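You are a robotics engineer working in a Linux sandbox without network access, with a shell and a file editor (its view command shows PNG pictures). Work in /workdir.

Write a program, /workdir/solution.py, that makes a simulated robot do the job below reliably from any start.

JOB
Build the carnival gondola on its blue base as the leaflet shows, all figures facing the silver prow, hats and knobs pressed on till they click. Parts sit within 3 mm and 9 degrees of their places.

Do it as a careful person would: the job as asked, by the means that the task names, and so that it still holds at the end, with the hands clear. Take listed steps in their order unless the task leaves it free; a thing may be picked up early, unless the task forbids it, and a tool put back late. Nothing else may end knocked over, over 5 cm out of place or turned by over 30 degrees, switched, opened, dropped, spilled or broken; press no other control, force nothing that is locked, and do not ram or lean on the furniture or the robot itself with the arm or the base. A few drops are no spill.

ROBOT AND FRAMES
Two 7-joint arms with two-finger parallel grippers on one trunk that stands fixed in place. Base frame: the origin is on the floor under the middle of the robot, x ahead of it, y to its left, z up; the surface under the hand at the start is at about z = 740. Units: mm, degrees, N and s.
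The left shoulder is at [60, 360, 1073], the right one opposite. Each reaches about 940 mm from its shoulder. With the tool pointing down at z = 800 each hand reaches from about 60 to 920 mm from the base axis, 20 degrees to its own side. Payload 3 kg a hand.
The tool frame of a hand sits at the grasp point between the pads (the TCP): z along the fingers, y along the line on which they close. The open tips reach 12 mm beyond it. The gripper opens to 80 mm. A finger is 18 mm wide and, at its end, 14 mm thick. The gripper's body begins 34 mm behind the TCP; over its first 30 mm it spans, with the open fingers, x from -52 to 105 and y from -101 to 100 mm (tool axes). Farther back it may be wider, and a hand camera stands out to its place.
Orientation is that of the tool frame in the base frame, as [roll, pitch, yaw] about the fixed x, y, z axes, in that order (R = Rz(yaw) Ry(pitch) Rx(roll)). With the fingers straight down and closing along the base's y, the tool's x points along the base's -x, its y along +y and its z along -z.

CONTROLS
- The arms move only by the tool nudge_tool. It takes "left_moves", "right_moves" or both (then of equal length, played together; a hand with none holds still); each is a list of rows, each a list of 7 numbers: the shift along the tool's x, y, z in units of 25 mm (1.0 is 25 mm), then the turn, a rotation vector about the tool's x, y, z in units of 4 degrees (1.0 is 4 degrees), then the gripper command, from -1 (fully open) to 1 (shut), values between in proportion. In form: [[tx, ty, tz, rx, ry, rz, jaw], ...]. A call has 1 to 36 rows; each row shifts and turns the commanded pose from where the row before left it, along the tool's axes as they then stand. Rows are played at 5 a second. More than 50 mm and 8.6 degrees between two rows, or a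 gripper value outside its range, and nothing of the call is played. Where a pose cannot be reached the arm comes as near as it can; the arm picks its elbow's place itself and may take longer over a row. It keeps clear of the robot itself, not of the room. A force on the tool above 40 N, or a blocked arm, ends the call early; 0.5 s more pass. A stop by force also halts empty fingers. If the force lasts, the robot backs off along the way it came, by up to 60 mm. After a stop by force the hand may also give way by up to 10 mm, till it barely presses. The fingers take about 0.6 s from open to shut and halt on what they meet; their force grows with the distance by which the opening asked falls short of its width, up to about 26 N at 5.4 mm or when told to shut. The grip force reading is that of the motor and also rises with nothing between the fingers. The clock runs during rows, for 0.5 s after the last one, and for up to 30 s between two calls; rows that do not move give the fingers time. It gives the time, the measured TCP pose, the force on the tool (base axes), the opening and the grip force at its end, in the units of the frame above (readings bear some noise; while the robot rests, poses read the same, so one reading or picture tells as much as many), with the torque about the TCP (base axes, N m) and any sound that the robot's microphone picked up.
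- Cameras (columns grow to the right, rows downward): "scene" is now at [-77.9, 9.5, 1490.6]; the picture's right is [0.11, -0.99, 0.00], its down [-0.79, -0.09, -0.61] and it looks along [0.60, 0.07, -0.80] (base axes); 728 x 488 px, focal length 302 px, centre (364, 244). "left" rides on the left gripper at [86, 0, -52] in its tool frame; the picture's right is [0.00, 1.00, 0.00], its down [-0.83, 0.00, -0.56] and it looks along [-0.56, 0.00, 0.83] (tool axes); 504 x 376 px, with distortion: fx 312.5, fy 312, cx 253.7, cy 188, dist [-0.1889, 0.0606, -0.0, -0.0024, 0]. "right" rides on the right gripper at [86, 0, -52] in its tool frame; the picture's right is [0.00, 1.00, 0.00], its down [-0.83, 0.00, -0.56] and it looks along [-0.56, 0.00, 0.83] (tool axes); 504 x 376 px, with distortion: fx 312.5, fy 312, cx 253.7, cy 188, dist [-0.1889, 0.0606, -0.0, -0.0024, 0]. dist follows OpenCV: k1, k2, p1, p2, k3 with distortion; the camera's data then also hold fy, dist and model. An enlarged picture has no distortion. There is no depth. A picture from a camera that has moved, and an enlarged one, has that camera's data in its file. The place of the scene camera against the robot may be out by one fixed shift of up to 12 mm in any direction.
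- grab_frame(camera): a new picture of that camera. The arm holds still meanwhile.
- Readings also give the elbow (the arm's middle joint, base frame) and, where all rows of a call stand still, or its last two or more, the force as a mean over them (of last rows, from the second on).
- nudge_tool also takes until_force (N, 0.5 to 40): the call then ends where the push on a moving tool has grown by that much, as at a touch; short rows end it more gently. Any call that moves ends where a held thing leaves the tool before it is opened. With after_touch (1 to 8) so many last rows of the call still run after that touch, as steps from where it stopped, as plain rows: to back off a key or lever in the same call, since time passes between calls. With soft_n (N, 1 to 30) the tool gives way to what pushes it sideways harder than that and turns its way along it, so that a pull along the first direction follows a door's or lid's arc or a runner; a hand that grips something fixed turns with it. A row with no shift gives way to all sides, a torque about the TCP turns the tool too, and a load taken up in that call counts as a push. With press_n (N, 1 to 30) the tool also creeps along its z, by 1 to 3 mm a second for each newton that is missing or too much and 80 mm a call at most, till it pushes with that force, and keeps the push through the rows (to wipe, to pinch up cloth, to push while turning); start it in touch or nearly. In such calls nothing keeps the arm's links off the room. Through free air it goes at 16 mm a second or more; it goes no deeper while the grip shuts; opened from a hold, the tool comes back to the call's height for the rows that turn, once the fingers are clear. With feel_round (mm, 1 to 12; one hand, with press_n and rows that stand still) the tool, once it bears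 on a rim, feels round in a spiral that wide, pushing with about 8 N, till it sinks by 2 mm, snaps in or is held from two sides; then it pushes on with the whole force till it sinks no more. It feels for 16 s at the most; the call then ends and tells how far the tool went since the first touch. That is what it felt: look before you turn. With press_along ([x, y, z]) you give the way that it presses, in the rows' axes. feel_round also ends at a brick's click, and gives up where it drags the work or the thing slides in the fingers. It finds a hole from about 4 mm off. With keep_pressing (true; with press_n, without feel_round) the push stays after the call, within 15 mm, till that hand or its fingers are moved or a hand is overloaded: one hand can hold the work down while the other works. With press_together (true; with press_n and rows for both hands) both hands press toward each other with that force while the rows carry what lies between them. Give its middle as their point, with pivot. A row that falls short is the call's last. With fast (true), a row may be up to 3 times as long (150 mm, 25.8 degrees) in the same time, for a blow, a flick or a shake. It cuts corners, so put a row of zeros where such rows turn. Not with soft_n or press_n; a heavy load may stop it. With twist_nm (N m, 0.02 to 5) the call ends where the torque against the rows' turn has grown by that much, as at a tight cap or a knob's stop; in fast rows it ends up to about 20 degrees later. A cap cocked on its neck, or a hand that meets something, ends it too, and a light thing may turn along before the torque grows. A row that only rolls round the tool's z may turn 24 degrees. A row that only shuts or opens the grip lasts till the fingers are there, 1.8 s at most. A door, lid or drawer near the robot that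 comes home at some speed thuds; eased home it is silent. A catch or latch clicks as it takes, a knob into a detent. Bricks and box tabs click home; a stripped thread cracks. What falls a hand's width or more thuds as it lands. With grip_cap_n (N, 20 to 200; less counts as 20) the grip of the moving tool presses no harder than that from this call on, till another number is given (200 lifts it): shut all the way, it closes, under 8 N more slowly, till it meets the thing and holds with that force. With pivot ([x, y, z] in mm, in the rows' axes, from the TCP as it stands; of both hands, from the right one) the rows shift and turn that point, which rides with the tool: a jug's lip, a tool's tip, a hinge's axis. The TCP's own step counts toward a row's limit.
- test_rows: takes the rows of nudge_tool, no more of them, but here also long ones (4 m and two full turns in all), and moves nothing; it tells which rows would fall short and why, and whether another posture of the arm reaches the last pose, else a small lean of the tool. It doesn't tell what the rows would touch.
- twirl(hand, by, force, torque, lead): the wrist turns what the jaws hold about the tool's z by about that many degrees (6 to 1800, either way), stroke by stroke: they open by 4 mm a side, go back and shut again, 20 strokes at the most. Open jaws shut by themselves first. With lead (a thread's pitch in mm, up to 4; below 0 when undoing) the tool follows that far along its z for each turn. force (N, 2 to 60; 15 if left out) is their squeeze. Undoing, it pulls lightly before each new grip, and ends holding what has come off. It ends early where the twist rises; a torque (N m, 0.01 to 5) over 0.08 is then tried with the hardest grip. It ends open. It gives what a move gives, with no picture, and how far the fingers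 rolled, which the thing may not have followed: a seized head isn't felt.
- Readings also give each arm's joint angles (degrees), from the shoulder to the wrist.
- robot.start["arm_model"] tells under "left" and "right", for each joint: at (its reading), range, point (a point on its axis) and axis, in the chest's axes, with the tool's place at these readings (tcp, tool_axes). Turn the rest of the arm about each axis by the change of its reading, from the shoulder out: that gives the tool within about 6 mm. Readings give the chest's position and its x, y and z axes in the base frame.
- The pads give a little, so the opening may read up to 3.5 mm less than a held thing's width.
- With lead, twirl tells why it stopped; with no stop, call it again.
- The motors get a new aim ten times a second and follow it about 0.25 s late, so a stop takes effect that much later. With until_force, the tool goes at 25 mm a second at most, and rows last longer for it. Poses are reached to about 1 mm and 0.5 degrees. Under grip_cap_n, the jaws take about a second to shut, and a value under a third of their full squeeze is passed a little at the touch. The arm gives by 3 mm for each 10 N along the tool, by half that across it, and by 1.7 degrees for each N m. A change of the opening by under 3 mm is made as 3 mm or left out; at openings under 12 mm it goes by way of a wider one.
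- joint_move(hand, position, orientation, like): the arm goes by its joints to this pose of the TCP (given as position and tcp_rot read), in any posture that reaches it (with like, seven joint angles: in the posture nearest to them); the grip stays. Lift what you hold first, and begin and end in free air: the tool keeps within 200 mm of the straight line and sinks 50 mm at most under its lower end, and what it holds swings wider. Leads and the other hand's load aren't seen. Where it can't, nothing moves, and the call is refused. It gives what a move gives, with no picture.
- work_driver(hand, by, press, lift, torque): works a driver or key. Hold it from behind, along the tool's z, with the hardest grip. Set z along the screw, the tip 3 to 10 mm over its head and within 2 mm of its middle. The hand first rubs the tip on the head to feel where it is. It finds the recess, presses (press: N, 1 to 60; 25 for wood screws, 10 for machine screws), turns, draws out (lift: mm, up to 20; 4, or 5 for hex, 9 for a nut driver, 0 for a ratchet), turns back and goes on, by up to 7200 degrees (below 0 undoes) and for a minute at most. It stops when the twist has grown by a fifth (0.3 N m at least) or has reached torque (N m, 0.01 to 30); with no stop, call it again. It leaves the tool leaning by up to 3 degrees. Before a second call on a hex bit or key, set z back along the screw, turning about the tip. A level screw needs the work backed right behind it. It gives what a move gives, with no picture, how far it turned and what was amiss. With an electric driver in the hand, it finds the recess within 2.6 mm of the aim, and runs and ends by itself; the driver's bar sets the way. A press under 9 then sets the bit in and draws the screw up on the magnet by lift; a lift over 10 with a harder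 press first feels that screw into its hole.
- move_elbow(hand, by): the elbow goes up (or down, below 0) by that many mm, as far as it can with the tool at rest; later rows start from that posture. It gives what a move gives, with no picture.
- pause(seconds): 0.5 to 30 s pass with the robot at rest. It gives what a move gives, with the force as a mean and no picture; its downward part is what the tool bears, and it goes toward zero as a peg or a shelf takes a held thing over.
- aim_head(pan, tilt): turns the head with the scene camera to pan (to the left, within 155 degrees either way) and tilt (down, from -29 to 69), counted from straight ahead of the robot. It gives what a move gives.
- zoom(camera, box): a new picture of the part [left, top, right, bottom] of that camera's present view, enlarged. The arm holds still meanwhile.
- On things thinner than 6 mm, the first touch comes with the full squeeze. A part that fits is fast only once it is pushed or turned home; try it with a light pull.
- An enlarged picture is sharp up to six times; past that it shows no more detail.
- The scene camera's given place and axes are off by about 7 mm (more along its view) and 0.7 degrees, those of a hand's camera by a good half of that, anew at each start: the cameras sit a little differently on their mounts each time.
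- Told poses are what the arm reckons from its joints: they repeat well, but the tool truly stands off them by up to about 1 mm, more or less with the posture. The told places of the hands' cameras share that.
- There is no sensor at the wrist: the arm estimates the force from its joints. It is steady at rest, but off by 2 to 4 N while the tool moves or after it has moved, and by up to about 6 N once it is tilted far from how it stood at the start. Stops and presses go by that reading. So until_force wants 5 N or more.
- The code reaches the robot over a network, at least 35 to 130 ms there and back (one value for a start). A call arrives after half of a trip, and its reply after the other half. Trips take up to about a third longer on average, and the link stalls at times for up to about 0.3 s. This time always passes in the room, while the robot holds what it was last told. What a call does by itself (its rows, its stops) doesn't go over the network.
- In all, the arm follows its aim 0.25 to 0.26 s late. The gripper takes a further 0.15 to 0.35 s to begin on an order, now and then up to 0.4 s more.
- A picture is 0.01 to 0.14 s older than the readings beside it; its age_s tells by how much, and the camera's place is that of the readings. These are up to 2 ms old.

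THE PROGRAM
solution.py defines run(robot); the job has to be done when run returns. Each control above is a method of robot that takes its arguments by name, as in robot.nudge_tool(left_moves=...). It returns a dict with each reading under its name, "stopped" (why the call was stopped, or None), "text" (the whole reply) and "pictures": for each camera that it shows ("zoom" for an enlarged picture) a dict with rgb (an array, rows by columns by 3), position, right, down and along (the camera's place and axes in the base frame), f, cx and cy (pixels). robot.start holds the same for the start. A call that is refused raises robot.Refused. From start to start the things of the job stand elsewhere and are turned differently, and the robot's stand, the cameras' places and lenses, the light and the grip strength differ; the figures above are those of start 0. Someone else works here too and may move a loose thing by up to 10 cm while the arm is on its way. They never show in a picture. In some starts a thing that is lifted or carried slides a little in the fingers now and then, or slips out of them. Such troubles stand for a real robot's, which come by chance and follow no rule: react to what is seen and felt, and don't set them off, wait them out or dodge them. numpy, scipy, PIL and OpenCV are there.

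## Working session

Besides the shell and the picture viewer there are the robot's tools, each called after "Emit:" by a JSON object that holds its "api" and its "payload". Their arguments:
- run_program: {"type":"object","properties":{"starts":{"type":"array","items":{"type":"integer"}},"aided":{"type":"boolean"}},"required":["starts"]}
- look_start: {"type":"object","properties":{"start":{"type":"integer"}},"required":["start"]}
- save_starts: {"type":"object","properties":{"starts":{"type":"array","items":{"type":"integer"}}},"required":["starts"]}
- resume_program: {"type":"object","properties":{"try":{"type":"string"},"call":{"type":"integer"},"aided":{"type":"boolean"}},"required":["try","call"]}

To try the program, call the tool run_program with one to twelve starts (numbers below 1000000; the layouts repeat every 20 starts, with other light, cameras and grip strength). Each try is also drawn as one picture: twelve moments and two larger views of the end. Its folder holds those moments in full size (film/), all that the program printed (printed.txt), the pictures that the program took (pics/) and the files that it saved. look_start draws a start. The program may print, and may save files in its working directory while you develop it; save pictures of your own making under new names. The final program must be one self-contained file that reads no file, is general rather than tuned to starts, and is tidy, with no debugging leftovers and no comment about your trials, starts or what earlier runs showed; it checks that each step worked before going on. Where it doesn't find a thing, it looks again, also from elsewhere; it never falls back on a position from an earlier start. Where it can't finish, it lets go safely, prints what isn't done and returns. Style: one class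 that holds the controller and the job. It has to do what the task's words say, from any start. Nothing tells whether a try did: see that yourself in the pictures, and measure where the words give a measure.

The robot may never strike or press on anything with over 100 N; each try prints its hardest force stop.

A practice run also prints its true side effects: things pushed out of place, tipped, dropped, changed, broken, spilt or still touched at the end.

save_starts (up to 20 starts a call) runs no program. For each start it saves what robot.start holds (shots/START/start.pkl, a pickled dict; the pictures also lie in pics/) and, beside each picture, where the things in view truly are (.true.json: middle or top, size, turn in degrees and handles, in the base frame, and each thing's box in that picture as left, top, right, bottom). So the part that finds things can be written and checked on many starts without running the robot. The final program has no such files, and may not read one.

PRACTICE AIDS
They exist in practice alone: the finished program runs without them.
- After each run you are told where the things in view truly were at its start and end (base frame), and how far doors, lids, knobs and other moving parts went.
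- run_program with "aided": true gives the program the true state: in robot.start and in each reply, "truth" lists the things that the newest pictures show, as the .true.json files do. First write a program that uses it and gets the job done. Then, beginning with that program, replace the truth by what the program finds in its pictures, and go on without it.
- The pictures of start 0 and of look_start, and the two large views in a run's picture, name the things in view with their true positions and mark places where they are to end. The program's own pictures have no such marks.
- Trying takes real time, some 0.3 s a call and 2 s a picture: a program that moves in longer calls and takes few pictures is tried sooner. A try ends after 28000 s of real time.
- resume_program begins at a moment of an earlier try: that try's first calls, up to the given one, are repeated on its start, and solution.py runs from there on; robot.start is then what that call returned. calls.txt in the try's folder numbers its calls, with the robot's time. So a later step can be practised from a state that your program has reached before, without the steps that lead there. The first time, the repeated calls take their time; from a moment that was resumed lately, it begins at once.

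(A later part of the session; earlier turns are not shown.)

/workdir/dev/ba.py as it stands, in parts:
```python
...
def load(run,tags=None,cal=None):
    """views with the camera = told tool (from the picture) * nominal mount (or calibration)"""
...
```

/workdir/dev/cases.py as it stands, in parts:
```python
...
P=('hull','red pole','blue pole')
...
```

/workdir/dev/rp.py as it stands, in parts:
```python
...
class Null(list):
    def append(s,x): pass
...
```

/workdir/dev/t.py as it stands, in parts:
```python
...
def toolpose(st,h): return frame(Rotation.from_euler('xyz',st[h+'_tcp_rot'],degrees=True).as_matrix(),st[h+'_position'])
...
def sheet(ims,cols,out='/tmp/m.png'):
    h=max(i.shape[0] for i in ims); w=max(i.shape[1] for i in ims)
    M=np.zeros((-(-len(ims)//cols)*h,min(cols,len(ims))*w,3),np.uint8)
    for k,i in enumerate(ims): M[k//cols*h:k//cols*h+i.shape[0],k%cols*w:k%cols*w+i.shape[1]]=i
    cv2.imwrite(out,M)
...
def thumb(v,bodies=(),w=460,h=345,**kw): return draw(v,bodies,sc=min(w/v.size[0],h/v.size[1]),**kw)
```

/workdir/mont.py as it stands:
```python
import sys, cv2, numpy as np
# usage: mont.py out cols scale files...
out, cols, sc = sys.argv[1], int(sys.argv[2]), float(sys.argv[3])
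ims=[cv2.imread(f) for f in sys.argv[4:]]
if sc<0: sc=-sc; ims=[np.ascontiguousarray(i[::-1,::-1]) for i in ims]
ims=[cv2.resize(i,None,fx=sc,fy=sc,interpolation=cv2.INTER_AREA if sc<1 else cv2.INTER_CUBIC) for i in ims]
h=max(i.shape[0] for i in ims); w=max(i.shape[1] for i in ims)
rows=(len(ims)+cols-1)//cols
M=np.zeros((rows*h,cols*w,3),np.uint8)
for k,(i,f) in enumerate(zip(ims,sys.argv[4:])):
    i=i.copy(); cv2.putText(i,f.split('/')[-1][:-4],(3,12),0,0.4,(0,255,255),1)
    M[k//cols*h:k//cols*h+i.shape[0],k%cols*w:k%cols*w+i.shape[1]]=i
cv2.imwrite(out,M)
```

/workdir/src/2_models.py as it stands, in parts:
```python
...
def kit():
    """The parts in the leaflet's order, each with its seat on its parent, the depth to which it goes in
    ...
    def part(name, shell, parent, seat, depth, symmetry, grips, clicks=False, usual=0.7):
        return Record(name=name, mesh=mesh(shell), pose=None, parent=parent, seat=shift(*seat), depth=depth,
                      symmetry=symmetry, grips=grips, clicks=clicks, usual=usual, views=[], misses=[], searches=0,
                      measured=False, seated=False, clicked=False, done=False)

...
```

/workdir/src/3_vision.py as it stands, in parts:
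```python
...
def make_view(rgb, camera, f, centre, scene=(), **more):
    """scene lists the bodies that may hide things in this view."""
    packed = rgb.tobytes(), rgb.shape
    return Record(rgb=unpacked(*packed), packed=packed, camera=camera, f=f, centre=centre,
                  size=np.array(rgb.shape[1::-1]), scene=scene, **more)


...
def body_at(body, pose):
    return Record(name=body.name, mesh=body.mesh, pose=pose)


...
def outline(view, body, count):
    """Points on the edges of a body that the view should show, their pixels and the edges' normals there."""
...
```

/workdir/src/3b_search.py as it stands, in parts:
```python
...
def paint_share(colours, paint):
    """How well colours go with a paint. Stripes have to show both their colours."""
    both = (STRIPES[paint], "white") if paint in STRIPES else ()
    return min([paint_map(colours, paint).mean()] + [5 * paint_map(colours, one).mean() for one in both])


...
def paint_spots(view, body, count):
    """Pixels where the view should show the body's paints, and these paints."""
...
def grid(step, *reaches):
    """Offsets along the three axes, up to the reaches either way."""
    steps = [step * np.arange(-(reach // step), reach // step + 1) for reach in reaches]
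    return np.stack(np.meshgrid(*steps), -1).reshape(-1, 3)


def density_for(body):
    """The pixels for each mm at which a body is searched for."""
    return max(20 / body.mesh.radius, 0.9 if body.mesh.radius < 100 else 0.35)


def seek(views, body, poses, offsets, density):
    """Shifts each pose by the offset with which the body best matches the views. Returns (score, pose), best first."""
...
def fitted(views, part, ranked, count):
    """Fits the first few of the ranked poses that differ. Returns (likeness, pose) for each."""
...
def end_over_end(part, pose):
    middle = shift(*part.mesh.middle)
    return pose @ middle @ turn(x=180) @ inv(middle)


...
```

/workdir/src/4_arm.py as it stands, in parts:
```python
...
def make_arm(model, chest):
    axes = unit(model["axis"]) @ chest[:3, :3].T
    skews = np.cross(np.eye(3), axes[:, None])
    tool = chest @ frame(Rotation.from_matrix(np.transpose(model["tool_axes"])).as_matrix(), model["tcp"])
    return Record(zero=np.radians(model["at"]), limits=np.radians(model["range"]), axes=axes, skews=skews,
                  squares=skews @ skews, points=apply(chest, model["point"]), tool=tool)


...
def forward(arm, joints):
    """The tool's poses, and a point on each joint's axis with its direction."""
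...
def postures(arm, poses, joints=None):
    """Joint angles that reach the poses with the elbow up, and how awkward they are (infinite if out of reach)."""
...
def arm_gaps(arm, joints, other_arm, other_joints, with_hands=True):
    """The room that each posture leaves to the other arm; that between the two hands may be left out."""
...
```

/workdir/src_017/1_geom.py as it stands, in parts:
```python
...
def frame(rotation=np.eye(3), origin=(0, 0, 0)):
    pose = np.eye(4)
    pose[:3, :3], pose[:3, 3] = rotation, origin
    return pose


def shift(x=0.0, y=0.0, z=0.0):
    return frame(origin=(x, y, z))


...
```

```bash
cd /workdir && pgrep -af rp.py; ls /tmp/snap/022_start62/recog | tr '\n' ' '; for d in 025_start101 025_start106; do awk '/PLAN seat/{p=1} /PLAN gondolier/{p=0} p' runs/$d/log.txt | sed 's/the force on the tool changed.*//' | tr -s ' ' | cut -c1-215; done; grep -h "PLAN seat" runs/02[15]*/log.txt
```

```text
000_hull.pkl 001_hull.pkl 002_firstknob.pkl 003_secondknob.pkl 004_hull.pkl 005_hull.pkl 006_gentleman.pkl 007_gentleman.pkl 008_blackhat.pkl 009_blackhat.pkl 010_blackhat.pkl 011_blackhat.pkl 012_blackhat.pkl 013_blackhat.pkl 014_blackhat.pkl 015_blackhat.pkl 016_blackhat.pkl 017_blackhat.pkl 018_bluepole.pkl 019_secondknob.pkl 020_secondknob.pkl 021_secondknob.pkl 022_secondknob.pkl 023_secondknob.pkl 024_secondknob.pkl 025_secondknob.pkl 026_secondknob.pkl 027_secondknob.pkl 028_secondknob.pkl 029_blackhat.pkl 030_blackhat.pkl 031_blackhat.pkl 032_blackhat.pkl 033_blackhat.pkl 034_blackhat.pkl 035_blackhat.pkl 036_blackhat.pkl 037_blackhat.pkl 038_secondknob.pkl 039_secondknob.pkl 040_secondknob.pkl 041_secondknob.pkl 042_secondknob.pkl 043_secondknob.pkl 044_secondknob.pkl 045_secondknob.pkl PLAN seat direct left 2.14 59 53 tilts [19, 1] call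 246
 pregrasp 1.16 [-0.46 0.09 -0.71]
 grip 33.1 33 [ 0.45 -0.32 -0.92 -0.15 -0.26 0.11]
 size_up 1.01 [0.79 0.83 0.66 0.69 0.67 0.66 0.53 0.5 ] moved [-0.71 -0.63 -1.75 -0.26 7.92 0.07] drift [-0.56 0.43 -0.21] rel [ 0.38 -0.86 35.63 -0.02 8.15 0.23] par [-0.94 -0.17 -0.08 -0.41 -0.15 0.12]
 size_up 1.00 [0.77 0.83 0.66 0.68 0.6 0.64 0.5 0.52] moved [-0.05 -0.01 -0.09 -0.18 0.27 -0.26] drift [-0.81 0.36 -1.43] rel [ 0.19 0.06 24.1 0.24 0.27 0.02] par [-0.73 -0.19 -0.31 -0.97 -0.1 0.07]
 # 280 nudge_tool ["stopped in row 25 (left hand): 
 in 5.92 [-1.8 0.71 -5.67 -0.11 -0.13 0.22] [-0.1, 0.4, 0.1]
 size_up 0.88 [0.65 0.75 0.63 0.63 0.57 0.55 0.53 0.56] moved [ 4.44 0.17 3.74 0.52 -13.85 -0.18] drift [-0.81 0.25 -0.41] rel [ 4.02 -0.32 3.27 0.55 -13.83 -0.06] par [-0.31 0.31 0.15 -0.99 -0.12 -0.05]
 NOT DONE seat 2.90 13.8 t 458.3
 inspect seat 2 0.82 [574.82 -86.17 778.24 -10.6 -10.55 -89.64] clash 0.00
PLAN seat direct left 0.36 53 53 tilts [6, 8] call 295
 pregrasp 1.11 [ 0.1 -0.63 -0.71]
 grip 33.1 33 [ 0.19 0.04 -0.41 -0.02 0.01 -0.09]
 size_up 1.02 [0.82 0.82 0.66 0.74 0.62 0.68 0.6 0.55] moved [-0.19 0.37 1.15 0.79 -0.17 0.32] drift [-0.45 0.38 0.15] rel [ 0.62 -0.22 38.03 1.69 -0.19 0.34] par [-1.13 0.47 0.29 -0.74 -0.16 0.14]
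 size_up 1.02 [0.8 0.82 0.67 0.7 0.56 0.8 0.58 0.52] moved [-0.36 -0.13 -0.28 -0.17 0.35 -0.24] drift [-0.7 -0.1 0.11] rel [-0.76 0.04 24.59 0.04 0.24 -0.19] par [-0.8 0.2 0.2 -1.05 -0.05 0.07]
 in 0.09 [-0.08 -0.42 -0.14 -0.16 0.24 0.18] [-0.7, 1.8, 2.4]
 size_up 0.83 [0.63 0.77 0.58 0.62 0.63 0.54 0.56 0.58] moved [-0.76 -0.34 -0.06 0.47 0.85 -0.33] drift [-0.87 0.13 -0.16] rel [-1.07 -0.06 0. 0.43 0.68 -0.31] par [-0.49 -0.08 0.15 -1.01 0.12 0.06]
 DONE seat 0.85 0.9 t 515.1
PLAN lantern direct right 0.21 34 34 tilts [8, 7] call 330
 pregrasp 0.97 [0.23 0.41 0.59]
 grip 13.9 14 [ 0.15 -0.15 -0.03 -0.01 0.01 0.07]
 size_up 0.89 [0.66 0.7 0.43 0.81] moved [-0.35 -0.17 0.3 -0.04 0.05 0.14] drift [ 0.67 -0.65 -0.38] rel [-0.96 0.03 32.42 0. 0.32 0.41] par [-0.4 0.09 -0.13 0.03 0.1 0.01]
 size_up 0.67 [0.47 0.61 0.54 0.79] moved [-1.41 -2.26 0.5 -3.46 2.22 -0.31] drift [ 1.02 -1.37 -0.97] rel [-0.74 -1.74 19.83 -3.46 2.05 -0.44] par [ 0.15 0.74 -0.65 0.02 0.1 0.04]
 # 358 nudge_tool ["stopped in row 12 (right hand): 
 in 13.31 [ 1.04 0.25 -13.28 -0.03 -0.25 0.12] [0.7, 0.8, 0.3]
 size_up 0.91 [0.65 0.77 0.47 0.81] moved [ 1.26 2.2 -0.54 3.36 -2.1 0.21] drift [ 0.44 -0.99 -0.21] rel [ 0.01 1.87 26.34 3.33 -1.84 0.47] par [-0.25 -0.04 0.19 -0.04 0.12 0.04]
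 size_up 0.78 [0.56 0.67 0.52 0.79] moved [ 0.3 0.67 0.44 1.07 -0.32 -0.55] drift [ 0.96 -1.11 -0.78] rel [ 0.25 1.94 19.73 1.05 -0.38 -0.67] par [ 0.08 0.84 -0.52 0. 0.1 0.12]
 # 367 nudge_tool ["stopped in row 13 (right hand): 
 in 13.52 [ 2.61 -0.2 -13.29 -0.04 0.01 -0.17] [0.5, 0.4, -0.6]
 size_up 0.79 [0.55 0.68 0.45 0.81] moved [-1.82 -2.97 -0.1 -4.81 2.89 0.29] drift [ 1.08 -1.21 -0.44] rel [-1.86 -1.94 27.32 -4.82 3.05 0.28] par [-0.03 0.72 -0. -0.07 0.15 0.31]
 size_up 0.83 [0.61 0.73 0.61 0.8 ] moved [ 1.44 2.28 0.19 3.64 -2.32 0.12] drift [ 0.66 -0.99 -0.57] rel [ 1.46 3.18 19.4 3.54 -2.19 0.14] par [ 0.05 0.93 -0.4 0.06 0.08 0.23]
 in 0.32 [ 0.45 0.87 -0.26 -0.13 0.09 -0.13] [0.2, -0.4, 5.1]
 size_up 0.85 [0.65 0.69 0.66 0.74] moved [-0.39 0.47 0.7 -0.44 0.54 1.53] drift [ 0.65 -1.14 -0.03] rel [-0.26 -0.24 0.09 -0.31 0.66 1.76] par [0.18 0.23 0.2 0.19 0.2 0. ]
 DONE lantern 0.14 1.9 t 593.7
PLAN seat direct left 0.53 53 53 tilts [7, 8] call 230
 pregrasp 1.11 [-0.02 -0.58 -1.02]
 grip 33.3 33 [ 0.25 -0.03 -0.37 -0.07 -0.2 -0.22]
 size_up 0.98 [0.76 0.8 0.64 0.72 0.6 0.67 0.58 0.55] moved [-0.58 -0.02 0.43 0.01 0.34 0.11] drift [ 1.36 -0.75 -0.61] rel [-0.92 0.53 37.39 0.04 0.42 -0.02] par [ 0.17 -0.3 0.35 -0.1 0.08 0. ]
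 size_up 0.96 [0.71 0.84 0.67 0.72 0.49 0.63 0.57 0.56] moved [ 0.06 0.14 0.14 -0.15 0.12 -0.15] drift [ 1. -0.75 -0.98] rel [ 0.25 0.55 24.46 0.22 0.09 -0.53] par [ 0.28 -0.19 0.42 -0.44 0.03 0.36]
 # 260 nudge_tool ["stopped in row 25 (left hand): 
 in 6.03 [-1.83 0.53 -5.78 -0.4 -0.22 0.17] [-0.4, -1.4, 0.1]
 size_up 0.85 [0.64 0.74 0.62 0.65 0.66 0.77 0.58 0.65] moved [ 3.39 0.6 3.58 0.52 -13.47 -0.55] drift [ 0.7 -0.48 -0.83] rel [ 3.37 0.08 3.35 0.28 -13.68 -0.14] par [ 0.28 0.36 0.67 -0.16 0.24 -0.01]
 NOT DONE seat 3.20 13.7 t 451.9
 inspect seat 2 0.87 [525.36 12.72 778.22 -10.44 -10.2 -89.43] clash 0.00
PLAN seat direct left 0.37 53 53 tilts [6, 7] call 275
 pregrasp 1.06 [ 0.3 -0.3 -0.69]
 grip 33.3 33 [ 0.09 0.29 0.01 0.14 -0. 0.1 ]
 size_up 1.07 [0.81 0.81 0.73 0.75 0.65 0.75 0.51 0.49] moved [ 0.22 0.56 0.38 0.22 -0.01 -0.15] drift [ 1.37 0.02 -0.51] rel [-0.21 -0.1 36.99 0.16 -0.03 0.06] par [ 0.07 0.66 0.77 -0.02 -0.02 -0.27]
 size_up 1.06 [0.8 0.82 0.72 0.75 0.68 0.78 0.5 0.52] moved [-0.44 -0.24 -0.37 -0.17 0.32 -0.16] drift [ 0.55 -0.03 -1.62] rel [-0.08 -0.33 24.21 0.14 0.13 -0.21] par [ 0.01 0.7 0.59 -0.17 0.14 -0.16]
 in -0.09 [ 0.15 -0.2 0.09 -0.16 0.13 0.19] [1.3, -0.3, 1.3]
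 size_up 0.86 [0.64 0.77 0.62 0.63 0.58 0.77 0.49 0.52] moved [-0.36 -0.17 -0.41 0.39 0.47 -0.16] drift [ 1.74 -0.61 -0.17] rel [-0.32 0.06 -0.34 0.12 0.21 -0.21] par [-0.03 0.48 0.53 0.1 0.4 -0.11]
 DONE seat 0.42 0.3 t 516.2
PLAN lantern direct right 0.09 34 34 tilts [8, 8] call 311
 pregrasp 1.04 [ 0.23 -0.21 0.07]
 grip 12.9 14 [-0.67 -0.04 -0.51 0.15 0.25 -0.1 ]
 size_up 0.96 [0.73 0.7 0.42 0.79] moved [-0.15 -0.42 -0.26 -0.02 -0.14 0.46] drift [-0.82 0.21 -0.72] rel [-0.76 -0.41 31.84 0.03 -0.43 0.24] par [ 0.13 -0.68 0.33 -0.02 0.06 -0.02]
 size_up 1.00 [0.73 0.75 0.39 0.79] moved [ 0.1 0.04 0.18 0.02 0.03 -0.17] drift [-1.04 -0.12 -0.92] rel [-0.39 0.2 19.78 0.16 0.22 0.55] par [ 0.27 -0.59 0.47 -0.11 0.23 -0.43]
 # 340 nudge_tool ["stopped in row 13 (right hand): 
 in 12.38 [ 1.25 -0.46 -12.32 0.26 0.09 -0.02] [0.0, 0.4, -0.8]
 size_up 0.97 [0.72 0.71 0.46 0.78] moved [ 0. 0.11 -0.14 0.03 0.03 0.18] drift [-0.85 0.08 -0.78] rel [-0.7 -0.24 28.16 -0.42 -0.34 0. ] par [ 0.56 -0.98 0.15 -0.02 0.07 -0.18]
 size_up 0.98 [0.74 0.74 0.39 0.8 ] moved [-0.02 -0.03 0.18 0.14 -0.05 -0.28] drift [-1.1 -0.2 -1.07] rel [ 0.63 -0.11 19.3 -0.29 -0.25 -0.12] par [ 0.72 -1.1 0.07 -0.16 0.06 -0.33]
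 in 0.2 [ 0.4 0.27 -0.15 -0.33 -0.32 0.08] [-0.1, 2.1, 1.9]
 size_up 0.86 [0.64 0.65 0.51 0.75] moved [ 0.23 0.07 0.24 0.05 0.55 -0.19] drift [-0.8 -0.26 -0.66] rel [ 0.25 0.07 -0.05 0.21 0.61 -0.24] par [ 0.72 -1.08 0.36 -0.22 0.21 -0.27]
 DONE lantern 0.51 0.7 t 588.2
PLAN seat direct left 2.62 59 53 tilts [23, 7] call 243
PLAN seat direct left 0.52 53 53 tilts [7, 8] call 230
PLAN seat direct left 0.33 53 53 tilts [0, 1] call 223
PLAN seat direct left 3.74 59 59 tilts [33, 15] call 227
PLAN seat direct left 2.14 59 53 tilts [19, 1] call 246
PLAN seat direct left 0.36 53 53 tilts [6, 8] call 295
PLAN seat direct left 0.53 53 53 tilts [7, 8] call 230
PLAN seat direct left 0.37 53 53 tilts [6, 7] call 275
PLAN seat direct right 0.31 53 53 tilts [0, 0] call 236
PLAN seat direct left 0.34 53 53 tilts [0, 1] call 234
PLAN seat direct left 0.33 53 53 tilts [0, 0] call 220
PLAN seat direct left 0.36 53 53 tilts [0, 0] call 218
```

```bash
cd /workdir/runs/025_start106/show && ls | grep -E "seat|lantern" | tr '\n' ' ' && python /workdir/mont.py /tmp/m.png 2 0.7 $(ls | grep seat | sed -n '3p;4p;7p;8p')
```

```text
013_seat.png 014_seat.png 015_seat.png 016_seat.png 017_seat.png 018_seat.png 019_seat.png 020_seat.png 021_lantern.png 022_lantern.png 023_lantern.png 024_lantern.png 025_lantern.png 026_lantern.png 
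```

View /tmp/m.png

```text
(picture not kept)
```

```bash
cd /workdir && cat > dev/ins.py <<'E'
import sys,re,glob,numpy as np,collections
np.set_printoptions(precision=2,suppress=True,linewidth=200)
vec=lambda k,s:np.array(re.search(k+r' ?\[(.*?)\]',s).group(1).replace(',',' ').split(),float)
T=collections.defaultdict(list); D=collections.defaultdict(list)
for pat in sys.argv[1:]:
  for f in sorted(glob.glob('/workdir/runs/%s_*/log.txt'%pat)):
    for s in open(f):
        s=s.strip()
        if s.startswith('PLAN'): cur=re.split(' (direct|upright|haul|handover|clear)',s)[0][5:]; seq=[]; T[cur].append(seq)
        elif s.startswith('size_up') and 'rel' in s: rel=vec('rel',s)
        elif s.startswith('in '): seq.append(round(float(s.split()[1]),1))
        elif s.startswith('DONE'): D[cur].append(rel)
for k,v in T.items():
    v=[s for s in v if s]; print(k,len(v),'rel',np.mean(D[k],0),'sd',np.std(D[k],0)[:3],'last',np.percentile([s[-1] for s in v],[10,50,90]),[s for s in v if len(s)>1 or s[0]>2.8])
E
python dev/ins.py 017 018 019 021 022 024 025
```

```text
hull 26 rel [-0.06  0.08 -0.11 -0.01 -0.03  0.02] sd [0.29 0.23 0.12] last [-0.1  0.2  0.6] [[7.7, 0.2], [6.2, 0.7]]
curl 23 rel [0.01 0.15 0.21 0.56 0.63 0.07] sd [0.13 0.16 0.12] last [-0.3  0.1  0.3] []
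comb 25 rel [-0.53  0.18  0.41  0.38  1.31  0.02] sd [0.3  0.23 0.14] last [-0.22  0.3   0.56] [[15.4, 15.8, 16.4, 17.0]]
seat 26 rel [-0.5   0.06  0.05  0.18  0.3  -0.29] sd [0.5  0.21 0.15] last [0.1 0.3 3.3] [[5.8], [5.9], [6.0]]
lantern 24 rel [-0.02 -0.03 -0.05  0.24  0.14  0.28] sd [0.23 0.26 0.17] last [-0.47  0.2   0.5 ] [[12.8, 0.3], [12.7, -0.8], [13.3, 13.5, 0.3], [12.4, 0.2], [12.8, 0.8]]
gondolier 23 rel [ 0.16  0.09  0.11  0.03 -0.12  0.01] sd [0.28 0.24 0.1 ] last [0.02 0.2  0.4 ] []
lady 23 rel [ 0.03  0.23 -0.04  0.15 -0.49 -0.01] sd [0.33 0.27 0.11] last [-0.3  -0.1   0.08] []
gentleman 24 rel [ 0.04  0.03 -0.1   0.08  0.01 -0.13] sd [0.24 0.33 0.15] last [-0.1   0.15  0.4 ] [[9.4, 9.3], [8.2, 0.5]]
straw hat 23 rel [ 0.05  0.08  0.62 -0.44 -0.05  0.  ] sd [0.2  0.16 0.61] last [0.92 1.1  1.3 ] []
black hat 22 rel [ 0.05  0.07  0.61  0.   -0.1  -0.29] sd [0.2  0.19 0.65] last [0.71 1.1  1.3 ] []
oar 22 rel [-0.46 -0.22 -0.53 -0.72  2.12 -0.71] sd [0.41 0.23 0.38] last [-1.1  -0.8   0.69] [[10.9, 11.4, -0.2], [10.9, 0.1], [10.7, -0.7]]
red pole 25 rel [ 0.02 -0.22 -0.5  -0.07 -0.04  0.  ] sd [0.42 0.31 0.33] last [-0.5 -0.3  0.2] [[4.6]]
blue pole 28 rel [ 0.15 -0.13 -0.53 -0.04 -0.11  0.  ] sd [0.53 0.54 0.48] last [-0.5  -0.3   1.37] [[12.9, 14.6, 12.9, 12.5], [11.3, 4.1], [11.9, 4.4]]
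first knob 22 rel [-0.08 -0.05  0.69  0.05  0.37  0.  ] sd [0.38 0.23 0.66] last [0.9  1.2  1.59] []
second knob 26 rel [-0.04 -0.05  0.76 -0.04  0.23  0.  ] sd [0.22 0.21 0.59] last [0.8  1.2  1.55] [[30.0, 18.5, 25.9, 28.9], [3.5, 5.2, 4.5, 0.9], [4.0, -1.5]]
```

```bash
cd /workdir && sed -n 1,95p src/4_arm.py; cat dev/cl.py; awk '/PLAN second knob/{p=1} p' runs/025_start106/log.txt | grep -v "review\|size_up" | tr -s ' ' | cut -c1-200; python dev/cl.py 025_start106 728 760
```

```text
# -------------------------------------------------------------------------------------------- arms
# These functions take many poses, or many rows of joint angles, at once.

DOWN = np.diag([-1.0, 1.0, -1.0, 1.0])
MOUNT = frame(np.array([[0, 1, 0], [-0.8271, 0, -0.56205], [-0.56205, 0, 0.8271]]).T, (86.4, 0, -52.1))


def make_arm(model, chest):
    axes = unit(model["axis"]) @ chest[:3, :3].T
    skews = np.cross(np.eye(3), axes[:, None])
    tool = chest @ frame(Rotation.from_matrix(np.transpose(model["tool_axes"])).as_matrix(), model["tcp"])
    return Record(zero=np.radians(model["at"]), limits=np.radians(model["range"]), axes=axes, skews=skews,
                  squares=skews @ skews, points=apply(chest, model["point"]), tool=tool)


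def times(matrices, vectors):
    return (matrices @ vectors[..., None])[..., 0]


def forward(arm, joints):
    """The tool's poses, and a point on each joint's axis with its direction."""
    change = (joints - arm.zero)[..., None, None]
    links = np.tile(np.eye(4), (len(joints), 7, 1, 1))
    links[..., :3, :3] += np.sin(change) * arm.skews + (1 - np.cos(change)) * arm.squares
    links[..., :3, 3] = arm.points - times(links[..., :3, :3], arm.points)
    for k in range(1, 7):
        links[:, k] = links[:, k - 1] @ links[:, k]
    turns = links[..., :3, :3]
    return links[:, 6] @ arm.tool, times(turns, arm.points) + links[..., :3, 3], times(turns, arm.axes)


def strain(arm, joints):
    """How far each joint is from where it is at ease: upper arm unrolled, all well inside their ranges."""
    low, high = arm.limits.T
    return 4 * (joints - np.clip(joints, low + 0.4, high - 0.4)) + joints * [0, 0, 1, 0, 0.15, 0, 0]


def postures(arm, poses, joints=None):
    """Joint angles that reach the poses with the elbow up, and how awkward they are (infinite if out of reach)."""
    poses = np.asarray(poses)
    low, high = arm.limits.T + [[0.1], [-0.1]]
    low[3] = np.radians(36)

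    def miss(tools):
        turns = Rotation.from_matrix(poses[:, :3, :3] @ tools[:, :3, :3].swapaxes(1, 2)).as_rotvec()
        return np.c_[(poses[:, :3, 3] - tools[:, :3, 3]) / 300, turns]

    ease = 0.3 if joints is None else 0.0
    if joints is None:
        wrists = poses[:, :3, 3] - 200 * poses[:, :3, 2] - arm.points[0]
        joints = np.tile([0, 0.2, 0, 2.0, 0, 0.95, -0.8], (len(poses), 1))
        joints[:, 0] = np.arctan2(wrists[:, 1], wrists[:, 0]) * np.sign(arm.axes[0, 2])
        tools, _, axes = forward(arm, joints)
        joints[:, 6] += (miss(tools)[:, 3:] * axes[:, 6]).sum(1)
    for step in range(28):
        joints = np.clip(joints, low, high)
        tools, points, axes = forward(arm, joints)
        error = miss(tools)
        slopes = np.concatenate([np.cross(axes, tools[:, None, :3, 3] - points) / 300, axes], 2)
        change = -strain(arm, joints) * ease * (step < 18)
        rest = error - times(slopes.swapaxes(1, 2), change)
        change += (slopes @ np.linalg.solve(slopes.swapaxes(1, 2) @ slopes + 1e-3 * np.eye(6), rest[..., None]))[..., 0]
        joints = joints + change / np.maximum(1.0, np.abs(change).max(1, keepdims=True) / 0.5)
    awkward = (strain(arm, joints) ** 2).sum(1) + 0.04 * (joints[:, 6] - arm.limits[6].mean()) ** 2
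    awkward += 6 * np.maximum(1.0 - joints[:, 3], 0) ** 2 + 2 * np.maximum(0.3 - joints[:, 5], 0) ** 2
    centres, radii = arm_balls(arm, joints)
    from_other_foot = (np.linalg.norm(centres[..., :2] - arm.points[0, :2] * [1, -1], axis=2) - radii).min(1)
    possible = (np.abs(error).max(1) < 2e-3) & (np.abs(joints[:, 2]) < 1.1) & (from_other_foot > 155)
    return joints, np.where(possible, awkward, np.inf)


def arm_balls(arm, joints):
    """Centres and radii of balls that enclose the arm and, last of all, the hand."""
    tools, points, axes = forward(arm, joints)
    shoulder, upper, elbow, wrist, flange = points[:, [0, 2, 3, 4, 6]].swapaxes(0, 1)
    back, outward, up = np.sign(arm.points[0, 1]) * axes[:, 4:].swapaxes(0, 1)
    balls = [(shoulder, 100), ((shoulder + upper) / 2, 80), (upper, 90), (elbow, 105), (wrist + 270 * back, 70),
             (wrist + 180 * back - 15 * outward, 75), (wrist + 90 * back - 65 * outward, 65), (wrist, 60),
             (wrist - 75 * outward, 65), (flange + 150 * up, 58), (flange + 95 * up, 60)]
    for x, y, z, radius in ((0, 40, -130, 58), (0, -40, -130, 58), (0, 0, -65, 58), (0, 68, -67, 50),
                            (0, -68, -67, 50), (85, 0, -66, 32), (0, 36, -12, 36), (0, -36, -12, 36)):
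        balls.append((tools[:, :3] @ [x, y, z, 1.0], radius))
    return np.stack([centre for centre, _ in balls], 1), np.array([radius for _, radius in balls])


def arm_gaps(arm, joints, other_arm, other_joints, with_hands=True):
    """The room that each posture leaves to the other arm; that between the two hands may be left out."""
    centres, radii = arm_balls(arm, joints)
    others, other_radii = arm_balls(other_arm, np.atleast_2d(other_joints))
    gaps = np.linalg.norm(centres[:, :, None] - others[:, None], axis=3) - radii[:, None] - other_radii
    if not with_hands:
        gaps[:, 11:, 11:] = np.inf
    return gaps.min((1, 2))


"""python dev/cl.py RUN hand first last : calls of a run"""
import pickle,sys,numpy as np
run,h,a,b=sys.argv[1:5]; f=open('/workdir/runs/%s/rec.pkl'%run,'rb')
for i in range(int(b)+1):
    n,k,o=pickle.load(f)
    if i>=int(a) and n!='zoom':
        w=k.get('hand') or ','.join('%s%d'%(x[0],len(v)) for x,v in k.items() if 'moves' in x)
        print(i,n[:5],w,*([o] if isinstance(o,str) else [o[h+'_position'],o[h+'_wrist_force'],o[h+'_width'],o[h+'_gripper_force'],*([np.round(o[h+'_joint angles']).astype(int)] if len(sys.argv)>5 else [])]))
PLAN second knob direct right 3.28 34 34 tilts [37, 52] call 684
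 pregrasp 0.01 [-0.11 0. 0.01]
Trouble: the second knob is not where it was
 inspect second knob 2 0.01 [ 387.32 -268.33 774.4 124.83 73.89 60.81] clash 0.00
 inspect second knob 3 0.0 [ 376.37 -287.39 751.96 89.64 24.32 -24.14] clash 0.00
 spot second knob [0.04 0.74]
 inspect second knob 2 1.11 [ 381.6 -387.14 757.88 20.23 -95.7 -70.07] clash 0.00
PLAN second knob direct right 3.98 34 34 tilts [30, 60] call 723
 pregrasp 1.16 [-0.36 -0.39 0.37]
 grip 12.9 14 [ 0.36 0.27 -0.17 0.15 0.04 -0.09]
 REFUSED 737 joint_move it found no way there; nothing moved
 REFUSED 739 joint_move it found no way there; nothing moved
 # 740 nudge_tool ['right hand out of reach, approached as far as the arm can: row 1 (row 1: joint 5, 6 at its end (1 is at the shoulder); short by 17.0 mm and 4.0 degrees)']
Trouble: the arm fell short
 REFUSED 742 joint_move it found no way there; nothing moved
 REFUSED 744 joint_move it found no way there; nothing moved
 # 745 nudge_tool ['right hand out of reach, approached as far as the arm can: row 9 (row 9: joint 6, 7 at its end (1 is at the shoulder); short by 8.0 mm and 2.0 degrees)']
Trouble: the arm fell short
 REFUSED 746 joint_move it found no way there; nothing moved
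Trouble: the arm fell short
 inspect second knob 2 1.09 [ 350.35 76.94 757.83 -19.09 -104.38 -94.39] clash 0.00
PLAN second knob direct right 3.2 34 34 tilts [45, 45] call 764
 pregrasp 1.15 [0.23 0.08 0.16]
 grip 13.2 14 [ 0.67 0.1 0.04 0.18 0.2 -0.18]
 in 1.34 [-0.62 -0.93 -1.23 0.15 -0.24 -0.01] [-1.6, 0.0, 1.5]
 DONE second knob 1.30 0.8 t 1315.9
 touch right [-0.09 -0.53 -0.4 0.1 -0.2 0.1 ] [-0.5, 0.7, 1.7]
 press 12 False [-0.28 -1. 0.6 0.3 -0.3 0.1 ] [-0.3, 0.5, 11.9]
 # 803 nudge_tool ['heard: snap']
 press 19 True [-0.09 -0.53 1.7 0.5 -0.3 0.1 ] [-0.1, 0.6, 18.9]
The gondola is built.
END not done: [] t 1355.7 cpu 332Traceback (most recent call last):
  File "/workdir/dev/cl.py", line 3, in <module>
    run,h,a,b=sys.argv[1:5]; f=open('/workdir/runs/%s/rec.pkl'%run,'rb')
    ^^^^^^^^^
ValueError: not enough values to unpack (expected 4, got 3)
```

```bash
cd /workdir && cat > dev/jm.py <<'E'
"""python dev/jm.py RUN hand first last : moves with joints"""
import pickle,sys,numpy as np
np.set_printoptions(linewidth=220)
run,h,a,b=sys.argv[1:5]; f=open('/workdir/runs/%s/rec.pkl'%run,'rb'); R=lambda x:np.round(x).astype(int)
for i in range(int(b)+1):
    n,k,o=pickle.load(f)
    if i==0: print(o['arm_model'][h]['range'])
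    if i>=int(a) and n in('joint_move','nudge_tool'):
        w=k.get('hand') or ','.join('%s%d'%(x[0],len(v)) for x,v in k.items() if 'moves' in x)
        g='left' if w[0]=='l' else 'right'
        print(i,n[:5],w,*(['to',R(k['position']),R(k['orientation']),R(k['like'])] if 'like' in k else []),'=>',*(['REF'] if isinstance(o,str) else [R(o[g+'_position']),R(o[g+'_joint angles'])]))
E
python dev/jm.py 025_start106 right 716 756; grep -c REFUSED runs/0{17,18,19,21,22,25}_*/log.txt | grep -v ":0"
```

```text
[[-164.0, 164.0], [-99.0, 99.0], [-164.0, 164.0], [6.0, 174.0], [-164.0, 164.0], [-33.0, 179.0], [-209.0, 119.0]]
716 joint left to [323 192 994] [180   2 127] [ 19 -40  15 167  13  51 -30] => [322 192 994] [ 19 -40  15 167  13  51 -30]
717 joint left to [364 -42 951] [180   2 101] [ 44   2   9 137   1  40 -27] => [364 -43 951] [ 40   2  13 136   1  40 -26]
718 joint left to [ 406 -276  908] [180   3  75] [ 61  40   0  85   2  53 -45] => [ 406 -276  907] [ 59  40   2  85   0  54 -44]
721 joint right to [ 370 -490  915] [-180    3  -90] [ -24  -19    0  166    5   35 -117] => [ 370 -490  915] [ -22  -20   -2  166    4   35 -117]
724 nudge r2 => [ 370 -490  915] [ -22  -20   -2  166    4   35 -117]
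725 joint left to [364 -42 951] [179   2 101] [ 42   2  10 136   0  40 -26] => [364 -42 950] [ 43   2  10 136   0  40 -26]
726 joint left to [323 192 994] [179   1 127] [ 18 -40  16 166  13  52 -30] => [323 192 994] [ 19 -40  15 166  12  52 -29]
727 joint left to [ 457  579 1088] [180   0 154] [-30 -17   1 135   0  62 -55] => [ 457  578 1088] [-29 -17   1 135   0  62 -56]
728 joint left to [ 240  660 1080] [180   0 180] [-59 -36   0 152   0  65 -59] => [ 241  660 1080] [-59 -36   0 152   0  65 -59]
729 joint right to [ 376 -383  834] [180 -30 -33] [ -11   -2    2  165 -128   15  -29] => [ 376 -384  834] [ -12   -2    3  165 -127   15  -30]
730 nudge r4 => [ 376 -383  796] [ -11    7    5  161 -136   20  -18]
733 nudge r11 => [ 376 -384  766] [ -11   14    6  159 -142   25  -11]
734 nudge r2 => [ 376 -384  766] [ -11   14    6  159 -142   25  -11]
735 nudge r9 => [ 376 -384  806] [ -11    4    4  162 -136   19  -19]
736 nudge r7 => [ 375 -384  904] [ -60  -27   52  164 -125  -10  -26]
737 joint right to [ 428 -304  905] [173 -27 -46] [ -2 -12  17 162 -48  32 -76] => REF
738 nudge r5 => [ 427 -304  904] [ -90  -37  104  133 -164  -33   53]
739 joint right to [ 480 -225  905] [166  -8 -55] [  6   4  15 140 -15  50 -92] => REF
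740 nudge r5 => [ 428 -304  904] [ -90  -37  104  133 -163  -33   52]
741 joint right to [ 493   78 1173] [-124    3  -48] [ -60  -20   86  112 -107  -28   30] => [ 493   78 1173] [ -60  -22   85  112 -105  -29   29]
742 joint right to [ 503  123 1187] [-127   29  -69] [ -2  -1  43 123 -54   0  -2] => REF
743 nudge r6 => [ 503  124 1187] [ -70  -27   95  100 -113  -28   77]
744 joint right to [343  74 836] [-180    0  -90] [ 57  19   0 134   0  27 -33] => REF
745 nudge r20 => [ 436  101 1036] [ -86  -24  128  100 -154  -33  118]
746 joint right to [ 332  234 1305] [-115   49  -51] [-18 -15  67 114 -70 -14  43] => REF
747 nudge r25 => [ 202   84 1474] [  74  -39   -3  124 -144   14   90]
748 joint right to [ 334  202 1211] [-127   44  -66] [ 61  -6  -3 122 -89   5  51] => [ 335  202 1211] [ 62  -6  -4 122 -89   5  51]
749 joint right to [ 337  170 1117] [-140   34  -78] [ 62  -6  -4 132 -70  10  34] => [ 337  170 1116] [ 62  -6  -4 132 -71  10  35]
750 joint right to [ 339  138 1023] [-152   22  -86] [ 62  -1  -3 137 -47  15  13] => [ 338  138 1023] [ 63  -1  -5 138 -48  15  14]
751 joint right to [341 106 930] [-165   10  -90] [ 60   7  -1 138 -22  20 -11] => [341 106 929] [ 60   7  -2 138 -22  20 -11]
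752 joint right to [343  74 836] [-180    0  -90] [ 57  19   0 134   0  27 -33] => [343  74 836] [ 55  19   2 134  -1  27 -32]
753 nudge r4 => [343  74 792] [ 55  25   2 133  -2  22 -32]
754 nudge r15 => [343  74 767] [ 55  29   2 132  -2  19 -31]
755 nudge r2 => [343  74 766] [ 55  29   2 132  -2  19 -31]
756 nudge r7 => [343  74 793] [ 55  25   2 133  -2  22 -31]
runs/017_start43/log.txt:2
runs/017_start52/log.txt:5
runs/017_start55/log.txt:5
runs/025_start106/log.txt:5grep: runs/018_*/log.txt: No such file or directory
grep: runs/019_*/log.txt: No such file or directory
```

```bash
cd /workdir && cat > /tmp/a.py <<'E'
exec(open('/workdir/dev/t.py').read())
import pickle
for run in ['025_start106','017_start43','017_start52','017_start55']:
    f=open('/workdir/runs/%s/rec.pkl'%run,'rb'); i=-1; worst=[0,0]
    while True:
        try: n,k,o=pickle.load(f); i+=1
        except Exception: break
        if i==0:
            chest=frame(np.transpose(o["chest axes"]),o["chest position"]); A={h:make_arm(o['arm_model'][h],chest) for h in('left','right')}
        if n=='joint_move':
            h=k['hand']; q0=np.radians(last[h+'_joint angles']); q1=np.radians(k['like']); Q=np.linspace(q0,q1,30); P=forward(A[h],Q)[0][:,:3,3]
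            dip=min(P[0,2],P[-1,2])-P[:,2].min(); dev=np.linalg.norm(P[:,None]-np.linspace(P[0],P[-1],30),axis=2).min(1).max()
            g='left' if h=='right' else 'right'
            if isinstance(o,str): print(run,i,'dip %.0f dev %.0f gap %.0f'%(dip,dev,arm_gaps(A[h],Q,A[g],np.radians(last[g+'_joint angles'])).min()),np.degrees(q0).round(),np.degrees(q1).round(),o[:40])
            else: worst=np.maximum(worst,[dip,dev])
        if n=='nudge_tool' and run=='025_start106' and i==736:
            q=np.radians(last['right_joint angles'])[None]
            for z in (0,20,40,60,80,100,140):
                r=postures(A['right'],[shift(z=z)@toolpose(last,'right')],q); r2=postures(A['right'],[shift(z=z)@toolpose(last,'right')]); print(z,np.degrees(r[0]).round(),r[1],np.degrees(r2[0]).round(),r2[1])
        if isinstance(o,dict) and 'left_joint angles' in o: last=o
    print('accepted worst',worst)
E
python /tmp/a.py
```

```text
0 [[ -11.    5.    5.  162. -136.   19.  -19.]] [0.75] [[ -12.    5.    5.  162. -136.   19.  -19.]] [0.75]
20 [[ -11.   -0.    3.  164. -131.   16.  -25.]] [0.92] [[ -13.   -0.    5.  164. -131.   16.  -25.]] [0.93]
40 [[ -12.   -5.    3.  166. -125.   14.  -33.]] [1.16] [[ -14.   -5.    5.  166. -125.   14.  -33.]] [1.15]
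60 [[ -14.  -11.    3.  168. -117.   11.  -43.]] [1.49] [[ -18.  -11.    6.  168. -117.   11.  -42.]] [1.47]
80 [[ -20.  -17.    7.  171. -106.    8.  -55.]] [inf] [[ -22.  -17.    9.  170. -106.    8.  -55.]] [inf]
100 [[-20. -26.   6. 177. -84.   7. -78.]] [inf] [[-16. -26.   3. 176. -85.   8. -77.]] [inf]
140 [[   7.  -48.  -20.  183.  -65.   29. -102.]] [inf] [[   4.  -49.  -16.  184.  -59.   28. -106.]] [inf]
025_start106 737 dip 0 dev 50 gap 256 [ -60.  -27.   52.  164. -125.  -10.  -26.] [ -2. -12.  17. 162. -48.  32. -76.] it found no way there; nothing moved
025_start106 739 dip 0 dev 223 gap 198 [ -90.  -37.  104.  133. -164.  -33.   53.] [  6.   4.  15. 140. -15.  50. -92.] it found no way there; nothing moved
025_start106 742 dip 0 dev 69 gap 246 [ -60.  -22.   85.  112. -105.  -29.   29.] [ -2.  -1.  43. 123. -54.  -0.  -2.] it found no way there; nothing moved
025_start106 744 dip 0 dev 136 gap 198 [ -70.  -27.   95.  100. -113.  -28.   77.] [ 57.  19.  -0. 134.  -0.  27. -33.] it found no way there; nothing moved
025_start106 746 dip 0 dev 51 gap 110 [ -86.  -24.  128.  100. -154.  -33.  119.] [-18. -15.  67. 114. -70. -14.  43.] it found no way there; nothing moved
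accepted worst [22.35 72.87]Traceback (most recent call last):
  File "/tmp/a.py", line 4, in <module>
    f=open('/workdir/runs/%s/rec.pkl'%run,'rb'); i=-1; worst=[0,0]
FileNotFoundError: [Errno 2] No such file or directory: '/workdir/runs/017_start43/rec.pkl'
```

```bash
cd /workdir && grep -n -B12 -A3 "no clear way" runs/022_start60/log.txt | tr -s ' ' | cut -c1-220 | head -60; grep -n -B3 -m2 "no place to look" runs/022_start60/log.txt | cut -c1-200; tail -5 runs/022_start60/log.txt | cut -c1-200; wc -l runs/022_start60/calls.txt
```

```text
336- inspect red pole 2 0.59 [292.44 -64.44 771.78 -83.3 40.29 40.21]
337- inspect red pole 3 0.56 [292.18 -55.23 751.4 -79.48 49.89 49.91]
338- spot red pole [0.06 0. 0.63 0.63 0.6 0.62 0.48]
339- inspect red pole 2 0.17 [ 628.99 -223.97 729.11 -55.03 -49.08 -62.67]
340- inspect red pole 3 0.25 [ 624.71 -255.88 744.74 -78.39 52.52 52.55]
341- spot red pole [0. 0. 0.6 0.19 0.24 0.59 0.6 0.83]
342- inspect red pole 2 0.58 [520.57 -23.75 779.52 -74.3 46.02 56.6 ]
343- inspect red pole 3 0.39 [517.34 77.47 786.75 56.61 83.11 -88.21]
344- spot red pole [0. 0. 0.14 0.61 0.61 0.42 0.47]
345- inspect red pole 2 0.79 [248.87 433.04 744.91 85.08 -34.88 34.82]
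346- inspect red pole 3 0.92 [247.5 321.82 744.76 -49.09 93.75 93.94]
347-PLAN red pole direct left 4.32 31 31 tilts [45, 45] call 2089
348:Trouble: no clear way
349-Trouble: no place to look from
350-Trouble: no place to look from
351-Trouble: no place to look from
346-   inspect red pole 3 0.92 [247.5  321.82 744.76 -49.09  93.75  93.94]
347-PLAN red pole direct left 4.32 31 31 tilts [45, 45] call 2089
348-Trouble: no clear way
349:Trouble: no place to look from
350:Trouble: no place to look from
Trouble: no place to look from
Trouble: no place to look from
Trouble: no place to look from
Not in place: oar, red pole, first knob
END not done: ['oar', 'red pole', 'first knob'] t 14791.5 cpu 13999
3786 runs/022_start60/calls.txt
```

```bash
cd /workdir && mkdir -p data/recog && for f in /tmp/snap/022_start62/recog/{018_bluepole,006_gentleman,007_gentleman,008_blackhat,009_blackhat,004_hull}.pkl; do cp $f data/recog/022_62_$(basename $f); done; cat > dev/ev_flip.py <<'E'
import os
os.environ['OMP_NUM_THREADS']=os.environ['OPENBLAS_NUM_THREADS']='1'
exec(open('/workdir/dev/t.py').read())
K={p.name:p for p in kit()}
def load(f):
    V,name,pose,reach,ground,r=pickle.load(open(f,'rb')); part=copy.copy(K[name]); part.pose=pose
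    return [make_view(v.rgb,v.camera,v.f,v.centre,v.scene) for v in V],part,reach,ground,r
if __name__=='__main__':
  ims=[]
  for f in sys.argv[1:]:
    V,part,reach,ground,(s0,p0)=load(f)
    if s0<.55: continue
    out=[]
    for p in (p0,end_over_end(part,p0)):
        (s,q),=fitted(V,part,seek(V,part,[p],grid(1.2/density_for(part),20,20,20),density_for(part)),1)
        b=body_at(part,q); det=[]
        for v in V:
            px,names=paint_spots(v,b,200); c=v.rgb[tuple(px.round().astype(int).T[::-1])]
            det.append(' '.join('%s:%d:%.2f'%(n[:2],sum(names==n),paint_share(c[None,names==n],n)) for n in sorted(set(names))))
        out.append('%.2f e%d %s'%(s,sum(len(outline(v,b,2000)[0]) for v in V),det))
    print(f[-45:],'%.2f'%s0,*out,sep=' | '); ims+=[thumb(v,[body_at(part,p0)],350,260,label='%.2f'%s0,n=150) for v in V[:2]]
  sheet(ims,4)
E
python dev/ev_flip.py data/recog/*pole.pkl runs/02[45]_*/recog/*pole.pkl
```

```text
data/recog/022_62_018_bluepole.pkl | 0.93 | 1.16 e771 ['bl:169:0.81 wh:26:0.35', 'bl:171:0.83 wh:26:0.47'] | 1.02 e793 ['bl:169:0.86 wh:26:1.00', 'bl:173:0.86 wh:22:1.00']
runs/024_start64/recog/004_redpole.pkl | 1.18 | 1.21 e856 ['re:175:0.85 wh:25:0.97', 're:170:0.85 wh:30:1.00'] | 1.08 e850 ['re:172:0.85 wh:28:0.73', 're:175:0.85 wh:25:0.68']
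runs/025_start63/recog/003_redpole.pkl | 1.16 | 1.09 e899 ['re:170:0.84 wh:30:1.00', 're:170:0.81 wh:30:0.87'] | 1.06 e912 ['re:176:0.83 wh:24:0.54', 're:174:0.77 wh:26:0.31']
runs/025_start63/recog/004_bluepole.pkl | 1.13 | 1.10 e936 ['bl:158:0.84 wh:36:0.98', 'bl:170:0.83 wh:30:0.96'] | 0.96 e863 ['bl:156:0.83 wh:44:0.78', 'bl:171:0.84 wh:29:0.66']
runs/025_start63/recog/005_bluepole.pkl | 1.13 | 1.04 e774 ['bl:155:0.85 wh:34:0.95', 'bl:167:0.85 wh:33:0.79'] | 0.79 e763 ['bl:152:0.82 wh:42:0.73', 'bl:156:0.82 wh:35:0.52']
runs/025_start65/recog/015_redpole.pkl | 0.99 | 1.06 e726 ['re:165:0.84 wh:23:0.70', 're:160:0.80 wh:32:0.41'] | 1.10 e774 ['re:149:0.75 wh:26:0.21', 're:158:0.84 wh:37:0.77']
runs/025_start65/recog/016_bluepole.pkl | 1.25 | 1.25 e899 ['bl:168:0.86 wh:32:1.00', 'bl:171:0.86 wh:29:1.00'] | 1.06 e941 ['bl:172:0.80 wh:28:0.39', 'bl:177:0.81 wh:23:0.22']
runs/025_start65/recog/017_bluepole.pkl | 1.15 | 1.11 e901 ['bl:157:0.87 wh:37:1.00', 'bl:170:0.84 wh:30:1.00'] | 0.89 e876 ['bl:164:0.81 wh:36:0.44', 'bl:172:0.79 wh:28:0.35']
```

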